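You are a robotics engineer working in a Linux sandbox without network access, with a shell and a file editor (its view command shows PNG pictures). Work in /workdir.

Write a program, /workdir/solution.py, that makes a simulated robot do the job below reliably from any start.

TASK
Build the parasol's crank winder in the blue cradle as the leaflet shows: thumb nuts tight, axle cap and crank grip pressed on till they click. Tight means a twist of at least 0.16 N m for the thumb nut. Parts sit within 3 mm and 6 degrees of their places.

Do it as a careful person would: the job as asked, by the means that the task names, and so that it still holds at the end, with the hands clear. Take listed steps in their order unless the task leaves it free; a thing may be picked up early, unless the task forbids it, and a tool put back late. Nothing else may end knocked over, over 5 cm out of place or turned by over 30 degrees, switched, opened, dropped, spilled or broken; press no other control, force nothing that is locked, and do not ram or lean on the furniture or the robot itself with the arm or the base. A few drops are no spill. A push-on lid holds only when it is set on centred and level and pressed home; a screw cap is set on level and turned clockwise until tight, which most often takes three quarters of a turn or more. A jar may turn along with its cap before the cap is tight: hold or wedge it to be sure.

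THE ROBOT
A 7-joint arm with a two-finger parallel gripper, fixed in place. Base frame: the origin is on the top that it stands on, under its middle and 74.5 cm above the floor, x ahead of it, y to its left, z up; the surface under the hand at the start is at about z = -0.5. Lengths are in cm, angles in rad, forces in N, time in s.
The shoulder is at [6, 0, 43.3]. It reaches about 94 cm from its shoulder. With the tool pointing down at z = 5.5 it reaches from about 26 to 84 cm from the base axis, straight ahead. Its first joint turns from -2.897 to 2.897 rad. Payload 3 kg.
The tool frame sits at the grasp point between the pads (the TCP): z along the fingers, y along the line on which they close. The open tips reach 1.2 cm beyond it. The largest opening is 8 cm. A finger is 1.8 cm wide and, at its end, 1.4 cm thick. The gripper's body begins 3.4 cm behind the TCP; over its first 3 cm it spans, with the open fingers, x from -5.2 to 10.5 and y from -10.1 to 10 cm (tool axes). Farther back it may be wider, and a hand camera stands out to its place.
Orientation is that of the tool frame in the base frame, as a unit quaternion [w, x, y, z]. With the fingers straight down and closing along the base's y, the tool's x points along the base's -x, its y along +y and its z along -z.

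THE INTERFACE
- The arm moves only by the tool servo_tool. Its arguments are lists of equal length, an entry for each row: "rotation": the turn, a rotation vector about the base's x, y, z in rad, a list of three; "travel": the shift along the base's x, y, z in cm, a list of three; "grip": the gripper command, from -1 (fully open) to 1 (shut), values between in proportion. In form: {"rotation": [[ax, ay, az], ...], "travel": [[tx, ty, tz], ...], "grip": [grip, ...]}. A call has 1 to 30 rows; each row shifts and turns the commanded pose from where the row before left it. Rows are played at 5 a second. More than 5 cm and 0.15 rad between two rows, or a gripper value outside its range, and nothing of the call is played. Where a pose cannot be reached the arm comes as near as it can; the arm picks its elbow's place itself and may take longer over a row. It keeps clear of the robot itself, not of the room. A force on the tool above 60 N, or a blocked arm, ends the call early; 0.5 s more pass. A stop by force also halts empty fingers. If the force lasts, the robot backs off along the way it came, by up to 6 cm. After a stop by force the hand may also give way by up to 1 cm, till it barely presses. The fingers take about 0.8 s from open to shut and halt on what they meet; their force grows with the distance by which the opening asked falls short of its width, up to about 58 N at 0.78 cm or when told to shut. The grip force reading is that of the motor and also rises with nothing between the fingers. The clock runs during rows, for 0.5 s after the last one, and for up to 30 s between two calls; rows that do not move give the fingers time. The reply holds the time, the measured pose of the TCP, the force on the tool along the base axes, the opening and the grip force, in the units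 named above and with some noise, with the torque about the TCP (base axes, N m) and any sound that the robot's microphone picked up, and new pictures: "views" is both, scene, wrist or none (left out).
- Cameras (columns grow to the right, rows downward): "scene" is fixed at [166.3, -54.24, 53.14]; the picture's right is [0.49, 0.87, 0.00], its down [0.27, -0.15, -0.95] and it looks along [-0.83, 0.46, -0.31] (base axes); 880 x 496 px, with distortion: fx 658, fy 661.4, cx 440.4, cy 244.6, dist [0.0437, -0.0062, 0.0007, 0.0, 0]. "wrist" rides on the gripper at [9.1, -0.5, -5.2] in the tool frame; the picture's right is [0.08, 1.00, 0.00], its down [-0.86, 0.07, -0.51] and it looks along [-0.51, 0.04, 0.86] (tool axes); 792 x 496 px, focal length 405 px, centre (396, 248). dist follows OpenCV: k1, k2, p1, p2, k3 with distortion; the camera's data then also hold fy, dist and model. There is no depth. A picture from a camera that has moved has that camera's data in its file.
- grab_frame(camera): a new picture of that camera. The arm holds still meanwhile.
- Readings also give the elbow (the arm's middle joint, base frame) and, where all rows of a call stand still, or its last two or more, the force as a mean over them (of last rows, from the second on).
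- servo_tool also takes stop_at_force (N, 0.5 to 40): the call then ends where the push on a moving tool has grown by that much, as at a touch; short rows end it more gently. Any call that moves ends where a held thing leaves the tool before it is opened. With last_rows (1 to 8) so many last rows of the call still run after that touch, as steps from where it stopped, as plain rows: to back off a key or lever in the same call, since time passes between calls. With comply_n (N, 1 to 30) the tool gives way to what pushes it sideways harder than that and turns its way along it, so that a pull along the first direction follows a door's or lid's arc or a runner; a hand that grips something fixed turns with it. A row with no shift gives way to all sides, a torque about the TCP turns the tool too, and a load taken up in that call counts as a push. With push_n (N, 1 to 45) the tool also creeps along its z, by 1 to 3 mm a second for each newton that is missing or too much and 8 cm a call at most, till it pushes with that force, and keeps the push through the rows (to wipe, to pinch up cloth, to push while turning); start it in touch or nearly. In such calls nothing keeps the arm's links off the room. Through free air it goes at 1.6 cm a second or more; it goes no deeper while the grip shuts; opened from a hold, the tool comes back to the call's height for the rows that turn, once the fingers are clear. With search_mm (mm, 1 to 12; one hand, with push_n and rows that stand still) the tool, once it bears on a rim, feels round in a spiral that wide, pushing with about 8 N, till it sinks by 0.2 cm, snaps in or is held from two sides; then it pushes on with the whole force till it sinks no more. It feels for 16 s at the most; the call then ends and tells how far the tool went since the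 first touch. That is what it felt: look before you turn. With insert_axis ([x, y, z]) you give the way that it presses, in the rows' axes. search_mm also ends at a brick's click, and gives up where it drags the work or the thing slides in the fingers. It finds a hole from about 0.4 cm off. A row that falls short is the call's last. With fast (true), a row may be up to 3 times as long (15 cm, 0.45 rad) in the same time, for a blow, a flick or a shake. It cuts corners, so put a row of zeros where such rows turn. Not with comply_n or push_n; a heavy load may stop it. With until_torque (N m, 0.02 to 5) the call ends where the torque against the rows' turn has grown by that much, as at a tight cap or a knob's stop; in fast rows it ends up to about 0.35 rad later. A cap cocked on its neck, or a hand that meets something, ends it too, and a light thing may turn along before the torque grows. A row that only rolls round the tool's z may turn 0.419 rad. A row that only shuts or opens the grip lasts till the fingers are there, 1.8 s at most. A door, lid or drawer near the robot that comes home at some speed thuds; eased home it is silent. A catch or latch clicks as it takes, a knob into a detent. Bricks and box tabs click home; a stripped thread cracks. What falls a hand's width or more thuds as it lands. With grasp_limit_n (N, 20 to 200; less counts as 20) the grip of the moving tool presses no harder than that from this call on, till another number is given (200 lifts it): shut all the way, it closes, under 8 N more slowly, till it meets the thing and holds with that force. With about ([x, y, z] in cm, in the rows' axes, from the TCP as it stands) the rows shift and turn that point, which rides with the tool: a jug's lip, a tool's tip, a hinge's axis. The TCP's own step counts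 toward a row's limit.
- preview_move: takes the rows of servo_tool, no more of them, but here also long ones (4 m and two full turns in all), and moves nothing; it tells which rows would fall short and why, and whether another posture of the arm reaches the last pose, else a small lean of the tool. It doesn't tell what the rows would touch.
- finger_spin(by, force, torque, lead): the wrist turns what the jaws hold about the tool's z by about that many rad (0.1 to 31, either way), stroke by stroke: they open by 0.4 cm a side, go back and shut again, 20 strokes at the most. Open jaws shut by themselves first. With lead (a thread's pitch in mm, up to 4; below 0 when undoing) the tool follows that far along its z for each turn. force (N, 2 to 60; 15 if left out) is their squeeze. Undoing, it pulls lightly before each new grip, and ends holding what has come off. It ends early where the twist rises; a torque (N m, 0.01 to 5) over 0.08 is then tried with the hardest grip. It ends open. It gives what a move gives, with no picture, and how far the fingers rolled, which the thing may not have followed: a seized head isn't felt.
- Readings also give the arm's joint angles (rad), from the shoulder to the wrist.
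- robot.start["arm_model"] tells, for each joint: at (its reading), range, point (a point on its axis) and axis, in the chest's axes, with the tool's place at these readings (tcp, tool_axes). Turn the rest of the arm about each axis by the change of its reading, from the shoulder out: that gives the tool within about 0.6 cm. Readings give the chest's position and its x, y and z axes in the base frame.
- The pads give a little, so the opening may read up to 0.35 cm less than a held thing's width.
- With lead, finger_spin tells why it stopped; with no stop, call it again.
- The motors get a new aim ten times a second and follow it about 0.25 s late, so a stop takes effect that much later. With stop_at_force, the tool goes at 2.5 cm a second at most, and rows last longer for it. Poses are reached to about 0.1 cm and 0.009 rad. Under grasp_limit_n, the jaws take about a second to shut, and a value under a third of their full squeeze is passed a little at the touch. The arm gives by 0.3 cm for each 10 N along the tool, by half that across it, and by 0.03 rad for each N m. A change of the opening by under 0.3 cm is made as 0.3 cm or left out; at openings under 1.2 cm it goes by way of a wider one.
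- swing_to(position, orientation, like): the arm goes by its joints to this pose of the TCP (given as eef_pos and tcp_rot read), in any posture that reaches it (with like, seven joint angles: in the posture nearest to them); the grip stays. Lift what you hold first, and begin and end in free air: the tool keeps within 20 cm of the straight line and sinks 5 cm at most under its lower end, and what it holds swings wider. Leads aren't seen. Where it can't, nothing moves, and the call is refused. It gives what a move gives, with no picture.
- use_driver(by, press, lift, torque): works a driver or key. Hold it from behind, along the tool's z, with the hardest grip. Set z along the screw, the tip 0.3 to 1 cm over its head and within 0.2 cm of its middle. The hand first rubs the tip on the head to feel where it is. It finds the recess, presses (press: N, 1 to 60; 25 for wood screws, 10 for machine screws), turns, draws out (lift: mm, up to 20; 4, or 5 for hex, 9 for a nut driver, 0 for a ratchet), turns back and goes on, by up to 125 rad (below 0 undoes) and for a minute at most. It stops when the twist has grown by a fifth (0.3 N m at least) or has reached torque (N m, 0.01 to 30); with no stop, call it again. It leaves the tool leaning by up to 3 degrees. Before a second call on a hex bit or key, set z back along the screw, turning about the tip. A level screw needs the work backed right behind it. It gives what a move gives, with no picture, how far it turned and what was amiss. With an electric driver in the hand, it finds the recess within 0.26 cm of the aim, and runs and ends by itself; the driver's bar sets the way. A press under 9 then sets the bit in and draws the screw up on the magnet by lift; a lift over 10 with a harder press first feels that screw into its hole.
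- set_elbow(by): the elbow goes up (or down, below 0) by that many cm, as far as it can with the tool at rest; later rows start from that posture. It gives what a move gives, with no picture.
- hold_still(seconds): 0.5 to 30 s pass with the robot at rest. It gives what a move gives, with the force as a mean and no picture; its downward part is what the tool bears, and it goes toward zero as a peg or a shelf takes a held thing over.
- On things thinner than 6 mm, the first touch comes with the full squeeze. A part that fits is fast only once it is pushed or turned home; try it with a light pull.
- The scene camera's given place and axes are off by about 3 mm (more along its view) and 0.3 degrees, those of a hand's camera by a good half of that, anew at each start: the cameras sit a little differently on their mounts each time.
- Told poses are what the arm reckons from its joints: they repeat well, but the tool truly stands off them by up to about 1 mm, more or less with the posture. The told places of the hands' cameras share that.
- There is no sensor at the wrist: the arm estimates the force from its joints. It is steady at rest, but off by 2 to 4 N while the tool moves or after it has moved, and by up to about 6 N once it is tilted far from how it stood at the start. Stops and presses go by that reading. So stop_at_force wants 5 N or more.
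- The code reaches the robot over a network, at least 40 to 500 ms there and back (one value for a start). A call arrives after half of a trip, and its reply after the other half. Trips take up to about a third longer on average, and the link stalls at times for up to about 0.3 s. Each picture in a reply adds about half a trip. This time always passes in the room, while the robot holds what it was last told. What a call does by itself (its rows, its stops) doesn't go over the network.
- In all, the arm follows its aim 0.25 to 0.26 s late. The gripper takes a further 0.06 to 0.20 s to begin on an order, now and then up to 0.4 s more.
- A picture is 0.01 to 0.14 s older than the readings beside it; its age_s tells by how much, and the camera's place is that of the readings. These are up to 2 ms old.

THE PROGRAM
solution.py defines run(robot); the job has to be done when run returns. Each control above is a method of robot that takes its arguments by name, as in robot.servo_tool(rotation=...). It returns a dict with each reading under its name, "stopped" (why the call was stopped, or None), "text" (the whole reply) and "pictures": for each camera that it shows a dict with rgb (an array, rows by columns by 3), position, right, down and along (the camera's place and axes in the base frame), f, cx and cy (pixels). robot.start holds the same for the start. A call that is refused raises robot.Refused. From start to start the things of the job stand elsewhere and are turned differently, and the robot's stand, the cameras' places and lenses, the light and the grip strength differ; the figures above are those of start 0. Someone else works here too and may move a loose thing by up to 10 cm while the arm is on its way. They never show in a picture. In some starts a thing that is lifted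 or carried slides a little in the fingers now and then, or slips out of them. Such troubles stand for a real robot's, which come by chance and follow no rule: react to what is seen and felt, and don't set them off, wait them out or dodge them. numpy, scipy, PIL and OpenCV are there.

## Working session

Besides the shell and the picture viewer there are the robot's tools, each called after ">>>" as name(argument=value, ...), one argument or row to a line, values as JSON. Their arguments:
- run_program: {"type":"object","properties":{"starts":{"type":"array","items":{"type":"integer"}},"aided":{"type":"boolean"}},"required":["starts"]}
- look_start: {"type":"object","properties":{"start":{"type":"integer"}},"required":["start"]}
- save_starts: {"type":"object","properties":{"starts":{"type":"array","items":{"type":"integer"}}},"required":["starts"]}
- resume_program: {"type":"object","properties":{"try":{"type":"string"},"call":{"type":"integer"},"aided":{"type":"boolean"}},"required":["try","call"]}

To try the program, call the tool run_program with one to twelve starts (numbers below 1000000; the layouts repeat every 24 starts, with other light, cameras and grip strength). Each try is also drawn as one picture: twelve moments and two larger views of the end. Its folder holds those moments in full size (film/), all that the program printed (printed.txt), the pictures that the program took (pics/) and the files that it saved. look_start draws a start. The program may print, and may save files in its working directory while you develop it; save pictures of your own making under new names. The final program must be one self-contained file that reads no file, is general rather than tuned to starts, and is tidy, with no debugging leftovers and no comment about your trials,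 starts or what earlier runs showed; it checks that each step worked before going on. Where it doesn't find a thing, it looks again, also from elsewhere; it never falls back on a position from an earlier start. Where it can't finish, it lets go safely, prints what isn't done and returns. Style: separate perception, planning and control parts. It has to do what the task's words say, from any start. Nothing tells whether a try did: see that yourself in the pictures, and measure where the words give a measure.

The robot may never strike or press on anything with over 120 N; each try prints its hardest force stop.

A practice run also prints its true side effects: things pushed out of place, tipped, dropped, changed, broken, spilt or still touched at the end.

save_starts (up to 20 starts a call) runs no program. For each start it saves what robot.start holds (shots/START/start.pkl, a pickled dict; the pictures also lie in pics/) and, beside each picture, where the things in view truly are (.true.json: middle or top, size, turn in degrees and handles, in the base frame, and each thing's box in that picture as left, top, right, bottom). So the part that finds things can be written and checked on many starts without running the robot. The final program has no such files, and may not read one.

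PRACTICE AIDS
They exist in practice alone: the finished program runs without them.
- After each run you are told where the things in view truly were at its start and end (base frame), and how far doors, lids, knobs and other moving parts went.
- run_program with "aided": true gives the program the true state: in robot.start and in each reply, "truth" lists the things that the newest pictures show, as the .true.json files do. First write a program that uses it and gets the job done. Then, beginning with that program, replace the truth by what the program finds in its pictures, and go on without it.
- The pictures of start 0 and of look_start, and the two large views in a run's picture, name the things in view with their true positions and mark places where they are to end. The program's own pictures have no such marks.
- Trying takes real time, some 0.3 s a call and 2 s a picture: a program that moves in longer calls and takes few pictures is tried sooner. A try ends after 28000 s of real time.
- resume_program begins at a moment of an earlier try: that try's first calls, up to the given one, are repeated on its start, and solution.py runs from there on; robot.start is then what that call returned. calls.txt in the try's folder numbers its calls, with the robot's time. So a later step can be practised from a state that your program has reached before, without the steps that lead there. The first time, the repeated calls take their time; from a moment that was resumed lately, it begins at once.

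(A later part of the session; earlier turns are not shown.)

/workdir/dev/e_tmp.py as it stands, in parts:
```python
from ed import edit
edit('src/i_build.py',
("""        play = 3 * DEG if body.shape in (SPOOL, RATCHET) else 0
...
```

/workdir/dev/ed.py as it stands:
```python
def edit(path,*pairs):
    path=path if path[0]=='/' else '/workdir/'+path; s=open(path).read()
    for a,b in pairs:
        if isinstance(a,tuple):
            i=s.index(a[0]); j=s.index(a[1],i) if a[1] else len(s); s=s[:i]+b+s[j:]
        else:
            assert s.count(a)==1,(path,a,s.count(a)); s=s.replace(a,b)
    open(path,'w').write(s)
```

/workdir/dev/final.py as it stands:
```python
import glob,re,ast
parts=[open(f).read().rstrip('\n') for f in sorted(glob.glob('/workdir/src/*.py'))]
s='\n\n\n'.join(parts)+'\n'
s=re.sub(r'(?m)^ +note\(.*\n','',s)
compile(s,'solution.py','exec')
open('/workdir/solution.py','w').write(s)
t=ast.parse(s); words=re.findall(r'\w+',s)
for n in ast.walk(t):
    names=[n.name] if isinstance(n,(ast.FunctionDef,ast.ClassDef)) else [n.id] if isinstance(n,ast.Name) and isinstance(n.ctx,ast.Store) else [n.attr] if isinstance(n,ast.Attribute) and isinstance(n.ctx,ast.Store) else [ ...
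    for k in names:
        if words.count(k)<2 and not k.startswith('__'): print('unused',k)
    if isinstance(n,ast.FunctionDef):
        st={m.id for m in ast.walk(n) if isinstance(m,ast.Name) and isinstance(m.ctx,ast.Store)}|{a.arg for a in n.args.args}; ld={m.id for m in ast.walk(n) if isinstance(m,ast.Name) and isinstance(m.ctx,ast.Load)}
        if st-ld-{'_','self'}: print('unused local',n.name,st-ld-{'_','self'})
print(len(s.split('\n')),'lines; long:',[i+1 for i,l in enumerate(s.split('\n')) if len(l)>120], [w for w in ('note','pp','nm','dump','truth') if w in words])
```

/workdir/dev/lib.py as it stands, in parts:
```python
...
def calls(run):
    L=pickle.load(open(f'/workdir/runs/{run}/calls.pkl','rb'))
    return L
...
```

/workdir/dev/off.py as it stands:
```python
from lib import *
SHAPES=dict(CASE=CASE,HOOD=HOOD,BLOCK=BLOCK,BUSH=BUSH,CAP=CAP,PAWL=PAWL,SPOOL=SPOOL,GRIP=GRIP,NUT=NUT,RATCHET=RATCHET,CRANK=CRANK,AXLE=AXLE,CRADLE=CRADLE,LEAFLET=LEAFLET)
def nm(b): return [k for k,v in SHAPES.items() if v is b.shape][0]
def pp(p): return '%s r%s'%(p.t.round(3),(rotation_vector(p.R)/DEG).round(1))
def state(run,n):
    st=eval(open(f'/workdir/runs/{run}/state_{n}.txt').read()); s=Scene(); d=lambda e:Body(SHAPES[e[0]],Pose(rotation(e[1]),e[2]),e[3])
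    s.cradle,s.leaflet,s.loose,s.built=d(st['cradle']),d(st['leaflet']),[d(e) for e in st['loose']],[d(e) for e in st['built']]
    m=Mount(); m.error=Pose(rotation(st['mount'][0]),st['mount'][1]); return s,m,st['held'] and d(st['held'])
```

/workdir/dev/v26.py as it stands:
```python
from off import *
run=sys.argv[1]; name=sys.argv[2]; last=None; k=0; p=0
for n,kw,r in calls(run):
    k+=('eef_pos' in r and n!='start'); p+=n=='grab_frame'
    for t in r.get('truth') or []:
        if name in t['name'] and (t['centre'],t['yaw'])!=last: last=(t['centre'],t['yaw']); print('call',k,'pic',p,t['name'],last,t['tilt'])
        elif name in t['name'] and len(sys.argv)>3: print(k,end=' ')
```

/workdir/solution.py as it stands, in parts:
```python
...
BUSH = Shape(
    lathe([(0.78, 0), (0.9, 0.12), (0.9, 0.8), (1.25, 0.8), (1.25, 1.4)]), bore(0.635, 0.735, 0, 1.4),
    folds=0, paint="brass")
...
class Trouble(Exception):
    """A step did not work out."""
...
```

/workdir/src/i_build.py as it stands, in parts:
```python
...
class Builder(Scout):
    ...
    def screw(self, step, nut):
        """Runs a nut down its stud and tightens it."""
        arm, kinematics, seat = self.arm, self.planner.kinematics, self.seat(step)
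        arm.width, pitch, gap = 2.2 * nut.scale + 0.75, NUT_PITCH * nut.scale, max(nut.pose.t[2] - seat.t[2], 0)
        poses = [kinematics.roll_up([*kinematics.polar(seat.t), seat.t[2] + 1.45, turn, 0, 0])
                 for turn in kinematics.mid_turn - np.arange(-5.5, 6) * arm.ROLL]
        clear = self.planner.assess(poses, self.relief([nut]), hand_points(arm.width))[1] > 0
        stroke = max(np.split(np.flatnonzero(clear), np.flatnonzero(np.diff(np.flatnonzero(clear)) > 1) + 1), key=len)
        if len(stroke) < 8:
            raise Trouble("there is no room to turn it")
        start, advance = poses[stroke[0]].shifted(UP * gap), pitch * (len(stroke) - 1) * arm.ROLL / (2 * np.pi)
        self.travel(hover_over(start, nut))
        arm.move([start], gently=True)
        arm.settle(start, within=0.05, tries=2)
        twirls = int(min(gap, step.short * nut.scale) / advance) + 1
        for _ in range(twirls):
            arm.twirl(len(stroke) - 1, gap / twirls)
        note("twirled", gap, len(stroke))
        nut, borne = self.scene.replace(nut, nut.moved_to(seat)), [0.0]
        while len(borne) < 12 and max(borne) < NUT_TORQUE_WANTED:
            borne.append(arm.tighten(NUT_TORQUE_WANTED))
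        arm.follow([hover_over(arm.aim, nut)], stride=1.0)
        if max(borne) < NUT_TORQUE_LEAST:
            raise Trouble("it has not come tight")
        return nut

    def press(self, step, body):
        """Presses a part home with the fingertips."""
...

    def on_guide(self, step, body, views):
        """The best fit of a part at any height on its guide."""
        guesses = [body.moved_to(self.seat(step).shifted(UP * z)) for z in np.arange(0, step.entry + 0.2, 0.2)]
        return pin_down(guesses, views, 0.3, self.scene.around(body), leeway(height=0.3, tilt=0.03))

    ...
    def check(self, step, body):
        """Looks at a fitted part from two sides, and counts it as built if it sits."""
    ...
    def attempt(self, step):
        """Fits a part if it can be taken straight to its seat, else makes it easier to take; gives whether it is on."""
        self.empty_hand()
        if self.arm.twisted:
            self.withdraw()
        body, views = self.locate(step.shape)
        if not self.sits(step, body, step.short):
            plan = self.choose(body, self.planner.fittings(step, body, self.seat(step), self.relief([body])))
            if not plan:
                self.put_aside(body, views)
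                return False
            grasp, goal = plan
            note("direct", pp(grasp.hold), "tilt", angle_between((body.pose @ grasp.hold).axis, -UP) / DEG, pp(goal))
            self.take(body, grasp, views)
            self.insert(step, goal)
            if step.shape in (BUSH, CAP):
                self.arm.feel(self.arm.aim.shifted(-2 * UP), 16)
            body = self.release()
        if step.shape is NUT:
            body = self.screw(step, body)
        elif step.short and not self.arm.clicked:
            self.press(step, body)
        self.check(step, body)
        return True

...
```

>>> run_program(
  starts=[336,340,343,345,352,355],
  aided=true,
)

```text
start 336: the program ran to its end; ended at 1072 s after 708 calls; force stops 0; side effects: none; picture: runs/051_start336/film.png
truly, at the start (base frame, cm): green winder case middle [85.3, -0.9, 2.8], turned -65.0 degrees; brass bush middle [34.5, 18.6, 0.2], turned 53.0 degrees; hex axle middle [75.0, 16.3, 4.0], turned -59.0 degrees; cord spool middle [51.2, 1.6, 0.3], turned 104.0 degrees; ratchet wheel middle [39.9, 28.4, 0.1], turned 32.0 degrees; red pawl middle [37.5, 9.7, 0.0], turned 21.0 degrees; green hood middle [58.5, 25.3, 1.9], turned 148.0 degrees; brass bush middle [31.0, 37.0, 0.2], turned 158.0 degrees; crank arm middle [63.5, -0.2, 0.9], turned -163.0 degrees; thumb nut middle [70.4, 0.4, 0.1], turned -105.0 degrees; thumb nut middle [85.8, 24.0, 0.1], turned 89.0 degrees; red axle cap middle [56.1, 0.4, 0.2], turned -128.0 degrees; crank grip middle [45.6, 17.4, 0.6], turned -98.0 degrees; wooden axle block middle [75.0, 16.3, 0.8], turned -28.0 degrees
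truly, at the end (base frame, cm): green winder case middle [57.7, 12.2, 3.6], turned -3.0 degrees; green hood middle [57.6, 12.3, 4.2], turned -3.0 degrees; brass bush middle [57.0, 12.3, 6.5], turned 163.0 degrees; crank arm middle [59.5, 12.2, 8.5], turned -1.0 degrees; thumb nut middle [63.3, 12.0, 6.4], turned -43.0 degrees; thumb nut middle [52.1, 12.5, 6.4], turned -70.0 degrees; red axle cap middle [57.0, 12.3, 9.1], turned -131.0 degrees; crank grip middle [62.3, 12.2, 9.8], turned -52.0 degrees; wooden axle block middle [75.0, 16.3, 0.8], turned -28.0 degrees; leaflet middle [60.9, 42.5, 12.1], turned -2.0 degrees
[427 p118] ===== withdrawal STATE 706
real 1032 cpu 118 pics 118 mem 515

start 340: the program ran to its end; ended at 1305 s after 773 calls; force stops 0; side effects: none; picture: runs/051_start340/film.png
truly, at the start (base frame, cm): green winder case middle [62.9, 9.4, 2.6], turned 66.0 degrees; brass bush middle [33.3, 33.8, -0.2], turned -86.0 degrees; hex axle middle [61.0, 37.6, 3.9], turned -25.0 degrees; cord spool middle [41.7, 38.3, -0.1], turned -42.0 degrees; ratchet wheel middle [11.3, 26.2, -0.2], turned 138.0 degrees; red pawl middle [53.3, 7.0, -0.3], turned -176.0 degrees; green hood middle [34.6, 5.3, 1.7], turned -69.0 degrees; brass bush middle [52.6, 38.4, -0.2], turned 64.0 degrees; crank arm middle [44.2, 30.2, 0.6], turned -178.0 degrees; thumb nut middle [61.5, 27.9, -0.2], turned -79.0 degrees; thumb nut middle [18.9, 29.2, -0.2], turned 55.0 degrees; red axle cap middle [65.2, -3.0, -0.1], turned 83.0 degrees; crank grip middle [73.4, 36.8, 0.3], turned -48.0 degrees; wooden axle block middle [61.0, 37.6, 0.5], turned 3.0 degrees
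truly, at the end (base frame, cm): green winder case middle [47.3, 22.4, 3.4], turned 2.0 degrees; green hood middle [47.3, 22.5, 4.1], turned 2.0 degrees; brass bush middle [46.6, 22.5, 6.6], turned 62.0 degrees; crank arm middle [49.2, 22.5, 8.7], turned 0.0 degrees; thumb nut middle [53.2, 22.6, 6.4], turned -24.0 degrees; thumb nut middle [41.3, 22.2, 6.4], turned 123.0 degrees; red axle cap middle [46.6, 22.5, 9.3], turned 85.0 degrees; crank grip middle [52.2, 22.5, 10.1], turned 39.0 degrees; wooden axle block middle [61.0, 37.6, 0.5], turned 3.0 degrees; leaflet middle [46.9, 53.1, 11.4], turned -1.0 degrees
[472 p126] ===== withdrawal STATE 771
real 1360 cpu 148 pics 126 mem 513

start 343: the program ran to its end; ended at 1649 s after 846 calls; force stops 0; side effects: none; picture: runs/051_start343/film.png
truly, at the start (base frame, cm): green winder case middle [37.1, 4.9, 3.4], turned 147.0 degrees; brass bush middle [11.1, 32.0, 0.6], turned -11.0 degrees; hex axle middle [34.8, 54.9, 4.7], turned 173.0 degrees; cord spool middle [36.5, 17.8, 0.8], turned -12.0 degrees; ratchet wheel middle [22.3, 17.3, 0.6], turned -53.0 degrees; red pawl middle [36.3, 63.5, 0.5], turned -100.0 degrees; green hood middle [24.0, 76.6, 2.5], turned 171.0 degrees; brass bush middle [14.6, 37.9, 0.6], turned 131.0 degrees; crank arm middle [62.2, 47.2, 1.4], turned -61.0 degrees; thumb nut middle [51.1, 55.2, 0.6], turned -76.0 degrees; thumb nut middle [20.0, 42.5, 0.6], turned 67.0 degrees; red axle cap middle [20.0, 25.8, 0.7], turned 166.0 degrees; crank grip middle [42.5, 47.7, 1.1], turned -134.0 degrees
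truly, at the end (base frame, cm): green winder case middle [30.3, 35.7, 4.2], turned 55.0 degrees; green hood middle [30.2, 35.7, 4.9], turned 55.0 degrees; brass bush middle [29.9, 35.2, 7.3], turned 52.0 degrees; crank arm middle [31.4, 37.4, 9.5], turned 54.0 degrees; thumb nut middle [26.9, 30.8, 7.2], turned -153.0 degrees; thumb nut middle [33.7, 40.6, 7.2], turned 127.0 degrees; red axle cap middle [29.9, 35.2, 10.0], turned -149.0 degrees; crank grip middle [33.1, 39.8, 10.8], turned -31.0 degrees; leaflet middle [5.5, 50.4, 13.5], turned 61.0 degrees; wooden axle block middle [34.8, 54.9, 1.3], turned 75.0 degrees
[519 p131] ===== withdrawal STATE 844
real 1441 cpu 169 pics 131 mem 521

start 345: the program ran to its end; ended at 949 s after 648 calls; force stops 0; side effects: none; picture: runs/051_start345/film.png
truly, at the start (base frame, cm): green winder case middle [22.7, 43.2, 2.3], turned 140.0 degrees; brass bush middle [35.2, 6.8, -0.2], turned -122.0 degrees; hex axle middle [75.0, 13.5, 3.5], turned -166.0 degrees; cord spool middle [70.5, -9.8, -0.1], turned -106.0 degrees; ratchet wheel middle [41.7, 4.7, -0.2], turned 143.0 degrees; red pawl middle [36.7, 29.7, -0.3], turned 9.0 degrees; green hood middle [87.9, 5.6, 1.5], turned -10.0 degrees; brass bush middle [87.5, 14.3, -0.2], turned -98.0 degrees; crank arm middle [46.8, 27.0, 0.5], turned 112.0 degrees; thumb nut middle [40.7, 29.0, -0.2], turned -51.0 degrees; thumb nut middle [40.6, 14.0, -0.2], turned -125.0 degrees; red axle cap middle [62.3, 24.3, -0.1], turned -5.0 degrees; crank grip middle [43.4, 18.0, 0.2], turned 120.0 degrees; leaflet middle [66.8, 42.4, 12.4], turned -13.0 degrees
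truly, at the end (base frame, cm): green winder case middle [56.6, 13.2, 3.1], turned -12.0 degrees; green hood middle [56.6, 13.2, 3.7], turned -12.0 degrees; brass bush middle [56.1, 13.3, 6.0], turned -42.0 degrees; crank arm middle [58.5, 12.8, 7.9], turned -12.0 degrees; thumb nut middle [62.0, 12.0, 5.8], turned -109.0 degrees; thumb nut middle [51.3, 14.3, 5.8], turned 169.0 degrees; red axle cap middle [56.2, 13.3, 8.4], turned -15.0 degrees; crank grip middle [61.2, 12.2, 9.1], turned -15.0 degrees; wooden axle block middle [75.0, 13.5, 0.4], turned -23.0 degrees; leaflet middle [66.8, 42.4, 12.4], turned -13.0 degrees
[402 p104] ===== withdrawal STATE 646
real 1096 cpu 106 pics 104 mem 524

start 352: the program ran to its end; ended at 1557 s after 883 calls; force stops 1, the hardest at 60 N; side effects: none; picture: runs/051_start352/film.png
truly, at the start (base frame, cm): green winder case middle [24.4, 32.0, 2.8], turned 1.0 degrees; brass bush middle [26.4, 18.5, 0.5], turned 23.0 degrees; hex axle middle [53.3, 46.6, 4.0], turned -108.0 degrees; cord spool middle [38.3, 38.6, 0.5], turned 40.0 degrees; ratchet wheel middle [28.1, 25.4, 0.4], turned 156.0 degrees; red pawl middle [55.7, 21.7, 0.3], turned -137.0 degrees; green hood middle [75.1, 39.6, 2.1], turned -96.0 degrees; brass bush middle [40.9, 15.1, 0.5], turned 178.0 degrees; crank arm middle [59.4, 30.2, 1.1], turned -9.0 degrees; thumb nut middle [38.1, 20.4, 0.4], turned 78.0 degrees; thumb nut middle [6.4, 46.6, 0.4], turned -48.0 degrees; red axle cap middle [33.2, 45.7, 0.5], turned -76.0 degrees; crank grip middle [69.2, 49.1, 0.8], turned -59.0 degrees; leaflet middle [36.1, 60.8, 12.3], turned 19.0 degrees; wooden axle block middle [53.3, 46.6, 1.0], turned 20.0 degrees
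truly, at the end (base frame, cm): green winder case middle [45.4, 32.4, 3.6], turned 15.0 degrees; brass bush middle [44.8, 32.2, 6.3], turned 38.0 degrees; green hood middle [45.3, 32.3, 4.1], turned 15.0 degrees; crank arm middle [47.0, 32.8, 8.2], turned 16.0 degrees; thumb nut middle [40.4, 31.1, 6.2], turned -179.0 degrees; thumb nut middle [50.4, 33.7, 6.2], turned 50.0 degrees; red axle cap middle [44.8, 32.2, 8.7], turned -62.0 degrees; crank grip middle [49.5, 33.5, 9.4], turned -52.0 degrees; wooden axle block middle [53.3, 46.6, 1.0], turned 20.0 degrees; leaflet middle [36.1, 60.8, 12.3], turned 19.0 degrees
[527 p148] ===== withdrawal STATE 881
real 1322 cpu 153 pics 148 mem 525

start 355: the program ran to its end; ended at 1063 s after 713 calls; force stops 0; side effects: none; picture: runs/051_start355/film.png
truly, at the start (base frame, cm): green winder case middle [56.5, -6.1, 2.4], turned -34.0 degrees; brass bush middle [30.5, 2.8, 0.0], turned -44.0 degrees; hex axle middle [67.2, -23.7, 3.6], turned 139.0 degrees; cord spool middle [53.2, 4.3, 0.1], turned -61.0 degrees; ratchet wheel middle [64.0, -43.1, 0.0], turned -173.0 degrees; red pawl middle [48.0, -28.9, -0.1], turned -162.0 degrees; green hood middle [45.2, 11.5, 1.6], turned 136.0 degrees; brass bush middle [38.6, 5.1, 0.0], turned 46.0 degrees; crank arm middle [59.4, -32.2, 0.7], turned -69.0 degrees; thumb nut middle [34.1, -17.7, 0.0], turned 144.0 degrees; thumb nut middle [32.7, -2.8, 0.0], turned 3.0 degrees; red axle cap middle [30.2, 14.1, 0.1], turned -22.0 degrees; crank grip middle [28.5, -6.5, 0.4], turned 22.0 degrees; leaflet middle [72.5, 6.2, 13.0], turned -42.0 degrees
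truly, at the end (base frame, cm): green winder case middle [48.4, -11.0, 3.2], turned -45.0 degrees; brass bush middle [48.0, -10.7, 5.9], turned -74.0 degrees; green hood middle [48.4, -11.1, 3.7], turned -44.0 degrees; crank arm middle [49.8, -12.4, 7.8], turned -43.0 degrees; thumb nut middle [52.1, -14.7, 5.8], turned 56.0 degrees; thumb nut middle [44.6, -7.3, 5.8], turned -39.0 degrees; red axle cap middle [48.1, -10.8, 8.3], turned -57.0 degrees; crank grip middle [51.7, -14.2, 9.0], turned -81.0 degrees; wooden axle block middle [67.2, -23.7, 0.6], turned -53.0 degrees; leaflet middle [72.5, 6.2, 13.0], turned -42.0 degrees
[438 p114] ===== withdrawal STATE 711
real 1029 cpu 126 pics 114 mem 529
```

```bash
cd /workdir && dev/brief 51
```

```text
## 051_start336
 ratchet wheel S 229: [144 p52] check .20 .24 [.02 .01 -.01] r[-. . 1.2] free .50 [.02 .02 .01] r[.6 .1 -14.5]
ratchet wheel: it does not sit in its place
 ratchet wheel S 261: [163 p58] check .21 .24 [-.02 -.05 -.01] r[-. . 1.2] free .54 [-.02 -.06 .02] r[.3 -.5 -13.4]
ratchet wheel: it does not sit in its place
 ratchet wheel S 294: [179 p62] lowered [.14 -.01 3.98] drop .00 False | [180 p62] searched [.06 -.13 .04]
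[182 p62] pushed [.19 -.08 .04] False
 second thumb nut S 466: [301 p89] tighten 1.64 .16
 crank grip S 660: [427 p118] host CRANK .71 327 [.04 .12 .01] r[2.6 -.1 .3]
 crank's turn S 706: The winder is built.
  call 392 heard: snap;  call 423 heard: snap;
## 051_start340
 first thumb nut S 331: [219 p69] twirled .77 12
 second thumb nut S 398: [265 p75] twirled .87 12
 axle cap S 561: [377 p98] host CRANK .66 453 [.03 -.06 .02] r[.1 -.2 3.6]
 crank grip S 606: crank grip: it slipped out of the fingers
 crank grip S 625: [393 p103] guide .05 .08 [.46 .1 -.23] r[-.6 -1.5 -3.9]
[398 p106] search Search GRIP None
[398 p106] search FallenSearch GRIP .65 [55.97 26.06 1.07] r[-6.6 -89.4 -60.]
crank grip: it slipped out of the fingers
 crank grip S 665: [410 p111] guide .11 .13 [-.3 .23 .71] r[-1.5 -.9 -1.7]
[413 p114] search Search GRIP .64 [55.12 37.48 .18] r[-34. 105. -121.9]
[416 p116] aside tilt 0
 crank grip S 706: [431 p119] measure .70 .70 moved [-.48 .37 -.04] tilt 83.40 low .07
[438 p121] held .53 252 [.12 -.02 -.11] r[-.1 -4.1 .4]
[438 p121] host CRANK .48 398 [-.05 -.19 -.01] r[.7 .6 -6.9]
[445 p122] lowered [-.06 -.01 .71] drop .00 False | [445 p122] searched [-.06 -.01 .71]
[447 p122] pushed [.02 -.06 .13] False
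[464 p124] host CRANK .77 342 [-.04 .21 .05] r[1. .1 -.3]
 crank's turn S 758: [464 p124] swing -3.25
 crank's turn S 771: The winder is built.
  call 373 heard: snap;  call 387 heard: thud;  call 460 heard: snap;
## 051_start343
 case S 62: [36 p24] held .51 1535 [.06 .02 .66] r[.1 2.4 .1]
 ratchet wheel S 276: [161 p55] held .32 384 [.02 .02 -.02] r[.1 .4 -1.2]
[167 p55] lowered [-.03 .08 4.29] drop .30 False | [168 p55] searched [-.12 .08 .06]
[169 p55] pushed [-.13 .09 .28] False
[173 p57] check .35 .41 [.03 .02 .02] r[-. -. 8.2] free .54 [.02 .02 .04] r[.4 -.2 11.9]
ratchet wheel: it does not sit in its place
 ratchet wheel S 310: [175 p59] aside tilt 14
 ratchet wheel S 332: [188 p62] measure .62 .73 moved [-.33 .08 -.05] tilt .06 low .02
 pawl S 365: [216 p70] held .48 246 [-.05 .04 .01] r[-. -2.8 1.2]
 hood S 423: [259 p81] host CASE .34 426 [.04 .02 .02] r[-. . .3]
 first thumb nut S 456: [288 p85] twirled .88 12
[313 p87] host CASE .29 262 [.01 .02 .07] r[-. -. -.9]
 second thumb nut S 548: [357 p94] twirled .87 12
 upper bush S 638: upper bush: it slipped out of the fingers
 upper bush S 655: [405 p105] search Search BUSH .67 [38.53 25.24 -.] r[. -. 4.8]
 crank grip S 780: [511 p129] host CRANK .63 345 [.01 .16 -.01] r[2.1 .7 1.7]
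 crank's turn S 831: [511 p129] swing 3.35
[519 p131] host CRANK .64 301 [.03 -.01 .06] r[-2.2 -1.1 -3.6]
 crank's turn S 844: The winder is built.
  call 469 heard: snap;  call 507 heard: snap;
## 051_start345
 second thumb nut S 386: [258 p75] tighten .08 .17
[263 p75] tighten .07 .20
[268 p75] tighten .09 .20
 crank grip S 594: [377 p102] held .55 196 [-.14 .01 .15] r[-. -4.6 .8]
[402 p104] host CRANK .66 277 [.05 .02 .07] r[-1.5 2. 2.3]
[402 p104] check .36 .36 [-.04 -.16 .09] r[. . .] free .56 [-.12 -.22 .22] r[.5 2.2 -.2]
 crank's turn S 646: [402 p104] swing 2.48
The winder is built.
  call 361 heard: snap;  call 397 heard: snap;
## 051_start352
 lower bush S 96: [44 p29] measure .06 .15 moved [-2.51 3.93 -.02] tilt .04 low .03
[44 p29] forget BUSH
lower bush: it is not where it was seen
 lower bush S 102: [49 p32] search Search BUSH .72 [47.17 15.03 -.09] r[-.1 .1 -5.9]
lower bush: it slipped out of the fingers
 lower bush S 131: [61 p37] guide .12 .29 [-.13 -.13 -.16] r[-1.8 3.2 -2.5]
[68 p40] search Search BUSH .65 [46.95 21.81 1.21] r[-179.9 5.6 .]
lower bush: it slipped out of the fingers
 lower bush S 169: [82 p46] search Search BUSH .67 [48.42 23.15 1.19] r[-179.9 6.6 -.]
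[86 p48] aside tilt 28
 lower bush S 205: [103 p51] measure .68 .68 moved [.51 -.51 -.16] tilt 62.85 low .08
[103 p51] aside tilt 14
 axle S 281: axle: it slipped out of the fingers
 axle S 300: [163 p64] search Search AXLE .45 [42.91 43.76 .43] r[18.6 -109. 103.7]
[170 p67] closed .97 want 1.34 [-.01 -.05 .01] r[-.1 -.2 .]
 axle S 332: [178 p69] measure .64 .75 moved [.05 -.92 -.08] tilt 90.05 low .02
[178 p69] forget SPOOL
axle: something near it has moved
 axle S 338: [182 p72] search Search SPOOL .74 [21.93 44.07 -.11] r[-.1 -.1 18.9]
[194 p76] held .67 444 [-.16 .02 .02] r[.3 3.1 -.2]
 pawl S 472: [263 p97] held .57 233 [.32 .08 .5] r[1. -3.5 1.1]
 first thumb nut S 562: [338 p113] tighten 2.86 .20
[343 p113] tighten .09 .17
 second thumb nut S 623: [360 p119] host CASE .28 254 [-.06 -.01 -.] r[-. -. -.]
[390 p119] tighten 2.70 .14
[395 p119] tighten .08 .19
 crank's turn S 881: The winder is built.
  call 145 passed its limit;  call 477 heard: snap;  call 523 heard: snap;
## 051_start355
 spool S 221: [122 p47] measure .67 .67 moved [-.15 .3 .01] tilt .10 low -.01
 crank's turn S 711: The winder is built.
  call 387 heard: snap;  call 434 heard: snap;
```

```bash
cd /workdir/dev && grep -n "ratchet wheel S" -A9 ../runs/051_start336/log.txt | cut -c1-150 | grep -v host | head -28; cat > v46.py <<'E'
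from off import *
run=sys.argv[1]; a,b=map(int,sys.argv[2:4]); last={}; k=0
for n,kw,r in calls(run):
    k+=('eef_pos' in r and n!='start'); out=[]
    for t in r.get('truth') or []:
        if t['name'] in ('ratchet wheel','hex axle','cord spool','crank arm') and t['yaw']!=last.get(t['name']):
            last[t['name']]=t['yaw']; out.append('%s %d z%.1f'%(t['name'][:4],t['yaw'],t['centre'][2]))
    if out and a<=k<=b: print(k,*out,end=' | ')
print()
E
python3 v46.py 051_start336 90 190; python3 v46.py 051_start343 120 206;  sed -n 143,147p ../runs/051_start352/calls_log.txt | cut -c1-260
```

```text
65:[126 p46] ===== ratchet wheel STATE 229
66-[128 p48] measure 0.52 0.61 moved [ 0.02 -0.01 -0.06] tilt 0.16 low 0.07
67-[128 p48] direct [ 0.   -0.    1.99] r[-23.5 178.5   0. ] tilt 0.16 [56.93 12.4   4.  ] r[ 0.   0.  -2.7]
68-[133 p49] closed 2.14 want 2.20 [-0.05 -0.01 -0.02] r[ 0.1 -0.2 -0.1]
69-[134 p50] held 0.61 394 [0.02 0.01 0.01] r[-0.2  0.5  0.4]
71-[140 p50] lowered [0.07 0.   0.01] drop 0.00 False
73-[144 p52] check 0.20 0.24 [ 0.02  0.01 -0.01] r[-0.   0.   1.2] free 0.50 [0.02 0.02 0.01] r[  0.6   0.1 -14.5]
74-ratchet wheel: it does not sit in its place
75:[144 p52] ===== ratchet wheel STATE 261
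76-[146 p54] measure 0.50 0.59 moved [ 0.01 -0.   -0.01] tilt 0.07 low 4.43
77-[146 p54] direct [-0.    0.    1.99] r[-23.5 178.5   0. ] tilt 0.07 [56.9  12.39  3.97] r[ 0.   0.  -2.7]
78-[151 p55] closed 2.16 want 2.20 [-0.03  0.02  0.04] r[-0.1  0.2  0.1]
79-[153 p56] held 0.61 394 [0.03 0.04 0.01] r[0.2 0.  0.7]
81-[159 p56] lowered [ 0.01 -0.07  0.02] drop 0.00 False
83-[163 p58] check 0.21 0.24 [-0.02 -0.05 -0.01] r[-0.   0.   1.2] free 0.54 [-0.02 -0.06  0.02] r[  0.3  -0.5 -13.4]
84-ratchet wheel: it does not sit in its place
85:[163 p58] ===== ratchet wheel STATE 294
86-[165 p60] measure 0.52 0.61 moved [ 0.02  0.04 -0.05] tilt 0.09 low 4.46
87-[165 p60] direct [-0.    0.    1.99] r[ -0. 180.   0.] tilt 0.09 [56.95 12.37  4.02] r[ 0.   0.  -2.7]
88-[171 p61] closed 2.23 want 2.20 [-0.01 -0.03 -0.04] r[-0.  -0.2  0. ]
89-[173 p62] held 0.70 383 [-0.01  0.   -0.03] r[-0.1  0.6  0. ]
91-[179 p62] lowered [ 0.14 -0.01  3.98] drop 0.00 False
92-[180 p62] searched [ 0.06 -0.13  0.04]
93-[182 p62] pushed [ 0.19 -0.08  0.04] False
102 hex  -58 z4.0 | 104 hex  -63 z8.1 | 118 cord 120 z11.7 | 119 cord 119 z10.2 | 123 hex  -61 z5.0 cord 118 z3.1 | 134 ratc -3 z11.5 | 140 hex  -85 z5.0 cord 87 z3.1 ratc -17 z4.6 | 141 ratc -18 z4.6 | 151 cord 88 z3.1 | 152 hex  -84 z5.0 cord 90 z3.1 | 153 ratc -64 z11.4 | 154 ratc -63 z10.0 | 159 hex  -80 z5.0 cord 96 z3.1 ratc -76 z4.6 | 171 cord 97 z3.1 | 172 hex  -79 z5.0 | 173 ratc -122 z11.6 | 174 ratc -123 z10.0 | 177 ratc -122 z10.0 | 178 ratc -123 z10.0 | 179 cord 98 z3.1 | 180 hex  -66 z5.0 cord 113 z3.1 ratc -124 z4.6 | 181 cord 114 z3.1 ratc -123 z4.6 | 
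130 cord -4 z12.7 | 137 hex  -124 z5.8 cord -5 z3.7 | 148 ratc -52 z0.6 | 150 ratc -60 z1.8 | 161 ratc -19 z12.6 | 162 ratc -21 z11.0 | 168 hex  -141 z5.8 cord -17 z3.7 | 169 hex  -140 z5.8 cord -18 z3.7 ratc -23 z5.5 | 170 cord -19 z3.7 | 181 hex  -129 z5.8 cord -12 z3.8 ratc -6 z5.3 | 182 cord -10 z3.7 ratc -7 z12.8 | 183 ratc -45 z1.7 | 185 ratc -44 z0.6 | 194 ratc -45 z0.6 | 195 ratc -5 z12.6 | 197 ratc -4 z11.1 | 199 ratc -5 z11.1 | 202 ratc -6 z5.3 | 
94 servo_ 340.0 [9.4, 4.64, 1.52]  -> [58.09, 27.57, 4.69] F [-0.3, -0.5, -1.3] Tz 0.12 op 1.52 45.8
95 servo_ 342.6 [2.39, 9.36, -1.78]  -> [60.46, 37.02, 2.96] F [-0.8, 1.5, 0.1] Tz 0.38 op 1.52 45.8
96 servo_ 345.6 [0.0, -0.0, -1.6] {'stop_at_force': 8} -> [60.52, 37.06, 1.63] F [-0.2, -0.1, 0.6] Tz 0.31 op 1.52 46.5 stopped in row 9: the force on the tool changed by as much as was asked; the commanded pose now lies on the row's line, as far along as the 
97 servo_ 347.2 [0.0, 0.0, 0.0] {'grasp_limit_n': 200} -> [60.49, 37.02, 1.62] F [-0.73, 0.55, 0.59] Tz 0.21 op 2.42 0.0
98 servo_ 348.7 [1.41, -1.39, 1.52]  -> [61.9, 35.55, 3.1] F [0.0, 0.3, -0.9] Tz 0.1 op 2.42 0.1
```

```bash
cd /workdir/dev && grep -E "^14[1-8] " ../runs/051_start352/calls_log.txt | cut -c1-330; grep -n "axle S" -A8 ../runs/051_start352/log.txt | cut -c1-150 | head -12; python3 v26.py 051_start352 "hex axle" | head -8;  python3 v26.py 051_start352 "block"
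```

```text
141 servo_ 462.8 [-0.03, -0.03, -0.33]  -> [44.9, 32.24, 4.19] F [-2.4, -1.7, 14.2] Tz -0.13 op 1.86 0.1
142 servo_ 464.8 [-0.03, -0.02, -0.33]  -> [44.9, 32.26, 4.17] F [-7.6, -4.2, 25.3] Tz -0.14 op 1.86 0.1
143 servo_ 466.9 [-0.1, -0.06, -0.33]  -> [44.91, 32.32, 3.9] F [-5.0, -0.4, 24.6] Tz -0.12 op 1.86 0.1
144 servo_ 468.9 [-0.06, -0.0, -0.33]  -> [44.92, 32.31, 3.8] F [-4.5, -2.4, 31.7] Tz -0.21 op 1.86 0.0
145 servo_ 470.9 [-0.06, -0.03, -0.33]  -> [44.87, 32.28, 3.63] F [-2.2, 0.1, 5.3] Tz 0.03 op 1.86 0.0 stops so far: 1, the hardest at 60 N stopped in row 6: the force on the tool passed its limit at 60 N (the readings are from after the stop); the commanded pose is now the measured one
146 servo_ 472.4 [0.03, -0.05, 0.3]  -> [44.89, 32.3, 3.87] F [-0.7, 1.2, -1.3] Tz 0.09 op 1.86 0.1 stops so far: 1, the hardest at 60 N
147 servo_ 473.6 [-0.04, -0.06, 1.03]  -> [44.86, 32.16, 4.87] F [1.3, -0.2, -1.4] Tz 0.0 op 1.86 0.1 stops so far: 1, the hardest at 60 N
148 servo_ 475.4 [-0.83, -0.12, 4.2]  -> [44.09, 32.01, 9.08] F [-0.8, 1.5, -2.7] Tz -0.02 op 7.96 0.0 stops so far: 1, the hardest at 60 N
71:[149 p58] ===== axle STATE 281
72-[151 p60] measure 0.46 0.54 moved [-0.04 -0.    0.03] tilt 0.11 low 0.42
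73-[151 p60] direct [-0.   -0.    5.48] r[ -46.6 -173.9   -0. ] tilt 0.11 [44.85 32.14  1.15] r[ 0.   0.  14.9]
74-[157 p61] closed 0.94 want 0.96 [-0.01  0.03 -0.04] r[-0.1 -0.2  0. ]
75-axle: it slipped out of the fingers
76:[159 p61] ===== axle STATE 300
77-[163 p64] search Search AXLE 0.45 [42.91 43.76  0.43] r[  18.6 -109.   103.7]
78-[165 p66] measure 0.67 0.79 moved [ 0.16 -0.02  0.25] tilt 85.21 low 0.04
79-[165 p66] aside [ 0.33 -0.83  0.2 ] r[-56.  -70.6 -37.1] tilt 7.00 [53.64 26.    0.32] r[-90.7  52.4 -90.7]
80-[170 p67] closed 0.97 want 1.34 [-0.01 -0.05  0.01] r[-0.1 -0.2  0. ]
81-[174 p67] down [0.01 0.   0.09]
82:[176 p67] ===== axle STATE 332
call 0 pic 0 hex axle ([53.3, 46.6, 4.0], -108.0) 0
call 158 pic 61 hex axle ([53.3, 46.6, 8.1], -107.0) 0
call 159 pic 61 hex axle ([43.9, 39.9, 1.2], -93.0) 76
call 160 pic 61 hex axle ([42.4, 40.1, 0.6], 83.0) 85
call 170 pic 67 hex axle ([41.5, 40.2, 0.6], 97.0) 85
call 171 pic 67 hex axle ([41.5, 40.1, 2.0], 97.0) 85
call 172 pic 67 hex axle ([60.4, 28.0, 5.1], -116.0) 90
call 173 pic 67 hex axle ([57.3, 25.0, 1.5], -115.0) 90
call 0 pic 0 wooden axle block ([53.3, 46.6, 1.0], 20.0) 0
```

```bash
cd /workdir/dev && python3 - <<'E'
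from ed import edit
edit('src/i_build.py',
('''        elif step.short and not self.arm.clicked:
            self.press(step, body)
        self.check(step, body)
''','''        elif step.shape is BUSH:
            self.press(step, body)
        elif step.short:
            self.click_on(step, body)
        self.check(step, body)
'''),
('''    def on_guide(self''','''    def click_on(self, step, body):
        """Presses a part till it has clicked, a few times if need be."""
        for _ in range(3):
            if not self.arm.clicked:
                self.press(step, body)
        print(f"{step.name}:", "it has clicked" if self.arm.clicked else "no click was heard")

    def on_guide(self'''),
('''            raise Trouble("it has not come tight")
''','''            raise Trouble("it has not come tight")
        print(f"{step.name}: it is tight, at {max(borne):.2f} N m")
'''))
E
cd .. && python3 dev/final.py && grep -n -i -E "note\(|truth|open\(|start[0-9]|trial|debug" solution.py; head -5 runs/051_start352/calls.txt; cp solution.py dev/final_v1.py
```

```text
unused local ignored {'shape'}
2259 lines; long: [] []
1 0.2 s grab_frame
2 0.8 s grab_frame
3 1.6 s preview_move
4 5.0 s servo_tool
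5 5.4 s grab_frame
```

>>> run_program(
  starts=[2401,2403,2405,2406,2408,2410],
)

```text
start 2401: the program ran to its end; ended at 1102 s after 695 calls; force stops 0; side effects: none; picture: runs/052_start2401/film.png
truly, at the start (base frame, cm): green winder case middle [19.6, -17.0, 3.3], turned -82.0 degrees; brass bush middle [32.5, 6.8, 0.6], turned 174.0 degrees; hex axle middle [35.7, -7.1, 4.7], turned -90.0 degrees; cord spool middle [44.0, 30.2, 0.7], turned 13.0 degrees; ratchet wheel middle [32.4, 23.7, 0.5], turned -94.0 degrees; red pawl middle [61.7, 30.5, 0.4], turned -164.0 degrees; green hood middle [62.4, 17.9, 2.4], turned 93.0 degrees; brass bush middle [29.4, 3.5, 0.6], turned 28.0 degrees; crank arm middle [28.4, 27.8, 1.3], turned 43.0 degrees; thumb nut middle [70.3, 20.7, 0.5], turned -152.0 degrees; thumb nut middle [57.5, 31.7, 0.5], turned -83.0 degrees; red axle cap middle [35.0, 17.2, 0.6], turned -51.0 degrees; crank grip middle [81.1, 1.3, 1.0], turned 153.0 degrees; leaflet middle [57.3, -16.3, 12.7], turned -150.0 degrees; wooden axle block middle [35.7, -7.1, 1.2], turned -179.0 degrees
truly, at the end (base frame, cm): green winder case middle [47.8, 13.7, 4.2], turned -150.0 degrees; brass bush middle [48.3, 14.2, 7.3], turned 109.0 degrees; green hood middle [47.7, 13.8, 4.8], turned -150.0 degrees; crank arm middle [46.0, 12.8, 9.5], turned -150.0 degrees; thumb nut middle [53.0, 16.7, 7.2], turned -72.0 degrees; thumb nut middle [42.6, 10.7, 7.2], turned -26.0 degrees; red axle cap middle [48.3, 14.1, 10.1], turned 154.0 degrees; crank grip middle [43.3, 11.2, 10.9], turned 97.0 degrees; wooden axle block middle [35.6, -7.1, 1.2], turned -179.0 degrees; leaflet middle [58.5, -16.5, 12.7], turned -147.0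 degrees
first thumb nut: it is tight, at 0.32 N m
second thumb nut: it is tight, at 0.24 N m
axle cap: it has clicked
crank grip: it has clicked
The winder is built.

start 2403: the program ran to its end; ended at 993 s after 697 calls; force stops 0; side effects: none; picture: runs/052_start2403/film.png
truly, at the start (base frame, cm): green winder case middle [41.9, -18.9, 2.8], turned 141.0 degrees; brass bush middle [51.3, 42.5, 0.2], turned 44.0 degrees; hex axle middle [44.7, 0.4, 4.0], turned 67.0 degrees; cord spool middle [24.0, 13.4, 0.3], turned 167.0 degrees; ratchet wheel middle [62.2, 44.8, 0.2], turned -62.0 degrees; red pawl middle [37.4, 34.9, 0.1], turned 14.0 degrees; green hood middle [74.0, 43.6, 2.0], turned -174.0 degrees; brass bush middle [56.4, 17.3, 0.2], turned 122.0 degrees; crank arm middle [32.9, 30.7, 0.9], turned 36.0 degrees; thumb nut middle [40.6, 45.7, 0.2], turned -96.0 degrees; thumb nut middle [27.7, 22.3, 0.2], turned -150.0 degrees; red axle cap middle [65.2, 33.9, 0.3], turned -76.0 degrees; crank grip middle [49.5, 35.7, 0.6], turned -161.0 degrees; leaflet middle [71.1, 2.9, 13.8], turned -126.0 degrees; wooden axle block middle [44.7, 0.4, 0.8], turned -139.0 degrees
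truly, at the end (base frame, cm): green winder case middle [47.0, 20.5, 3.6], turned -126.0 degrees; green hood middle [46.9, 20.6, 4.2], turned -126.0 degrees; brass bush middle [47.3, 21.1, 6.5], turned 0.0 degrees; crank arm middle [45.8, 19.0, 8.6], turned -127.0 degrees; thumb nut middle [43.7, 16.0, 6.4], turned -160.0 degrees; thumb nut middle [50.3, 25.0, 6.4], turned 107.0 degrees; red axle cap middle [47.3, 21.0, 9.1], turned -130.0 degrees; crank grip middle [44.1, 16.8, 9.8], turned 92.0 degrees; wooden axle block middle [44.7, 0.4, 0.8], turned -139.0 degrees; leaflet middle [71.1, 2.9, 13.8], turned -126.0 degrees
spool: it slipped out of the fingers
hood: it slipped out of the fingers
first thumb nut: it is tight, at 0.24 N m
second thumb nut: something near it has moved
second thumb nut: it is tight, at 0.30 N m
axle cap: it has clicked
crank grip: it has clicked
The winder is built.

start 2405: the program ran to its end; ended at 1034 s after 647 calls; force stops 0; side effects: none; picture: runs/052_start2405/film.png
truly, at the start (base frame, cm): green winder case middle [69.4, -46.2, 2.9], turned 54.0 degrees; brass bush middle [46.0, -30.8, 0.2], turned -15.0 degrees; hex axle middle [64.1, -24.5, 4.3], turned 171.0 degrees; cord spool middle [48.7, -43.2, 0.3], turned 60.0 degrees; red pawl middle [32.1, -28.5, 0.0], turned 124.0 degrees; green hood middle [32.3, -14.0, 2.0], turned 63.0 degrees; brass bush middle [49.8, -3.8, 0.2], turned -83.0 degrees; crank arm middle [56.0, -39.7, 0.9], turned -115.0 degrees; thumb nut middle [26.3, 1.0, 0.1], turned -108.0 degrees; thumb nut middle [43.3, 14.9, 0.1], turned -178.0 degrees; red axle cap middle [37.8, 1.8, 0.2], turned 77.0 degrees; crank grip middle [56.3, -8.2, 0.6], turned 152.0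 degrees; leaflet middle [70.5, 2.3, 13.7], turned -47.0 degrees; wooden axle block middle [64.2, -24.5, 0.8], turned -76.0 degrees
truly, at the end (base frame, cm): green winder case middle [48.6, -18.0, 3.8], turned -48.0 degrees; brass bush middle [48.1, -17.5, 7.0], turned -63.0 degrees; green hood middle [48.5, -18.0, 4.4], turned -47.0 degrees; crank arm middle [50.0, -19.5, 9.1], turned -47.0 degrees; thumb nut middle [44.5, -13.5, 6.8], turned -79.0 degrees; thumb nut middle [52.6, -22.5, 6.8], turned -151.0 degrees; red axle cap middle [48.1, -17.5, 9.7], turned 44.0 degrees; crank grip middle [52.0, -21.7, 10.5], turned -146.0 degrees; wooden axle block middle [64.1, -24.5, 0.8], turned -76.0 degrees; leaflet middle [70.5, 2.3, 13.7], turned -47.0 degrees
first thumb nut: it is tight, at 0.24 N m
second thumb nut: it is tight, at 0.27 N m
axle cap: it has clicked
crank grip: it has clicked
The winder is built.

start 2406: the program ran to its end; ended at 1198 s after 823 calls; force stops 0; side effects: none; picture: runs/052_start2406/film.png
truly, at the start (base frame, cm): green winder case middle [15.7, 33.4, 2.4], turned 26.0 degrees; brass bush middle [40.3, 10.5, -0.2], turned -112.0 degrees; hex axle middle [66.2, 33.5, 3.7], turned 58.0 degrees; cord spool middle [38.4, 34.0, -0.1], turned 167.0 degrees; ratchet wheel middle [37.4, 0.8, -0.2], turned -125.0 degrees; red pawl middle [59.4, 12.8, -0.3], turned 165.0 degrees; green hood middle [84.3, 19.3, 1.6], turned -179.0 degrees; brass bush middle [71.5, 13.3, -0.2], turned -167.0 degrees; crank arm middle [52.8, 16.3, 0.5], turned -4.0 degrees; thumb nut middle [32.2, 23.2, -0.2], turned 129.0 degrees; thumb nut middle [66.3, 25.5, -0.2], turned 28.0 degrees; red axle cap middle [21.2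, 9.6, -0.1], turned -7.0 degrees; crank grip middle [52.2, 34.7, 0.2], turned -27.0 degrees; leaflet middle [50.2, 55.7, 13.0], turned 3.0 degrees
truly, at the end (base frame, cm): green winder case middle [49.7, 25.3, 3.2], turned 1.0 degrees; brass bush middle [49.1, 25.3, 6.2], turned -115.0 degrees; green hood middle [49.7, 25.3, 3.8], turned 1.0 degrees; crank arm middle [51.6, 25.4, 8.2], turned 1.0 degrees; thumb nut middle [55.3, 25.4, 6.0], turned 112.0 degrees; thumb nut middle [44.1, 25.2, 6.0], turned 24.0 degrees; red axle cap middle [49.1, 25.4, 8.7], turned 134.0 degrees; crank grip middle [54.5, 25.5, 9.5], turned 7.0 degrees; wooden axle block middle [66.2, 33.5, 0.4], turned 2.0 degrees; leaflet middle [50.2, 55.7, 13.0], turned 3.0 degrees
ratchet wheel: the fingers did not get a proper hold
ratchet wheel: it is not where it was seen
first thumb nut: it is tight, at 0.25 N m
second thumb nut: it is tight, at 0.32 N m
axle cap: it has clicked
crank grip: the fingers did not get a proper hold
crank grip: it slipped out of the fingers
crank grip: it slipped out of the fingers
crank grip: it has clicked
The winder is built.

start 2408: the program ran to its end; ended at 1145 s after 754 calls; force stops 0; side effects: none; picture: runs/052_start2408/film.png
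truly, at the start (base frame, cm): green winder case middle [69.0, 29.8, 3.0], turned 134.0 degrees; brass bush middle [58.0, 57.6, 0.4], turned 64.0 degrees; hex axle middle [43.0, 10.6, 4.2], turned 3.0 degrees; cord spool middle [40.6, 37.0, 0.5], turned -60.0 degrees; ratchet wheel middle [57.8, 46.5, 0.4], turned -36.0 degrees; red pawl middle [22.5, 4.2, 0.3], turned -126.0 degrees; green hood middle [48.3, -4.1, 2.2], turned -35.0 degrees; brass bush middle [74.6, 41.2, 0.4], turned 26.0 degrees; crank arm middle [57.8, 14.0, 1.1], turned -62.0 degrees; thumb nut middle [32.5, 18.7, 0.4], turned -125.0 degrees; thumb nut middle [40.8, 18.7, 0.4], turned -103.0 degrees; red axle cap middle [76.8, 44.7, 0.5], turned 138.0 degrees; crank grip middle [68.6, 51.2, 0.8], turned 150.0 degrees; wooden axle block middle [43.0, 10.6, 1.0], turned -139.0 degrees; leaflet middle [77.6, 10.7, 13.1], turned -134.0 degrees
truly, at the end (base frame, cm): green winder case middle [50.3, 26.7, 3.8], turned -135.0 degrees; brass bush middle [50.8, 27.1, 6.7], turned -68.0 degrees; green hood middle [50.3, 26.7, 4.4], turned -135.0 degrees; crank arm middle [49.0, 25.3, 8.8], turned -135.0 degrees; thumb nut middle [46.3, 22.7, 6.6], turned -28.0 degrees; thumb nut middle [54.3, 30.6, 6.6], turned -41.0 degrees; red axle cap middle [50.8, 27.1, 9.3], turned -90.0 degrees; crank grip middle [47.0, 23.4, 10.0], turned -67.0 degrees; wooden axle block middle [43.0, 10.6, 1.0], turned -139.0 degrees; leaflet middle [77.6, 10.7, 13.1], turned -134.0 degrees
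first thumb nut: something has moved
first thumb nut: it is tight, at 0.48 N m
second thumb nut: it is tight, at 0.27 N m
axle cap: it has clicked
crank grip: it has clicked
The winder is built.

start 2410: the program ran to its end; ended at 1171 s after 713 calls; force stops 0; side effects: none; picture: runs/052_start2410/film.png
truly, at the start (base frame, cm): green winder case middle [82.1, 36.5, 2.8], turned 85.0 degrees; brass bush middle [44.6, 29.0, 0.3], turned 178.0 degrees; hex axle middle [69.6, 37.7, 4.0], turned 89.0 degrees; cord spool middle [55.6, 40.4, 0.4], turned -146.0 degrees; ratchet wheel middle [71.3, 17.0, 0.2], turned -63.0 degrees; red pawl middle [61.5, 16.0, 0.1], turned -177.0 degrees; green hood middle [28.2, 37.2, 2.0], turned 66.0 degrees; brass bush middle [44.6, 36.1, 0.3], turned -119.0 degrees; crank arm middle [76.8, 19.8, 1.0], turned -57.0 degrees; thumb nut middle [70.8, 24.5, 0.2], turned -147.0 degrees; thumb nut middle [62.4, 35.0, 0.2], turned -94.0 degrees; red axle cap middle [71.3, 11.8, 0.3], turned 48.0 degrees; crank grip middle [25.9, 24.7, 0.7], turned 153.0 degrees
truly, at the end (base frame, cm): green winder case middle [56.8, 24.6, 3.6], turned 4.0 degrees; green hood middle [56.8, 24.5, 4.2], turned 4.0 degrees; brass bush middle [56.3, 24.5, 6.5], turned -116.0 degrees; crank arm middle [58.8, 24.8, 8.5], turned 5.0 degrees; thumb nut middle [62.3, 25.0, 6.3], turned 121.0 degrees; thumb nut middle [51.3, 24.2, 6.3], turned -92.0 degrees; red axle cap middle [56.4, 24.5, 9.0], turned 36.0 degrees; crank grip middle [61.6, 25.0, 9.7], turned -79.0 degrees; wooden axle block middle [69.6, 37.7, 0.9], turned -5.0 degrees
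ratchet wheel: it does not sit in its place
first thumb nut: it is tight, at 0.30 N m
second thumb nut: it is tight, at 0.43 N m
axle cap: it has clicked
crank grip: it has clicked
The winder is built.
```

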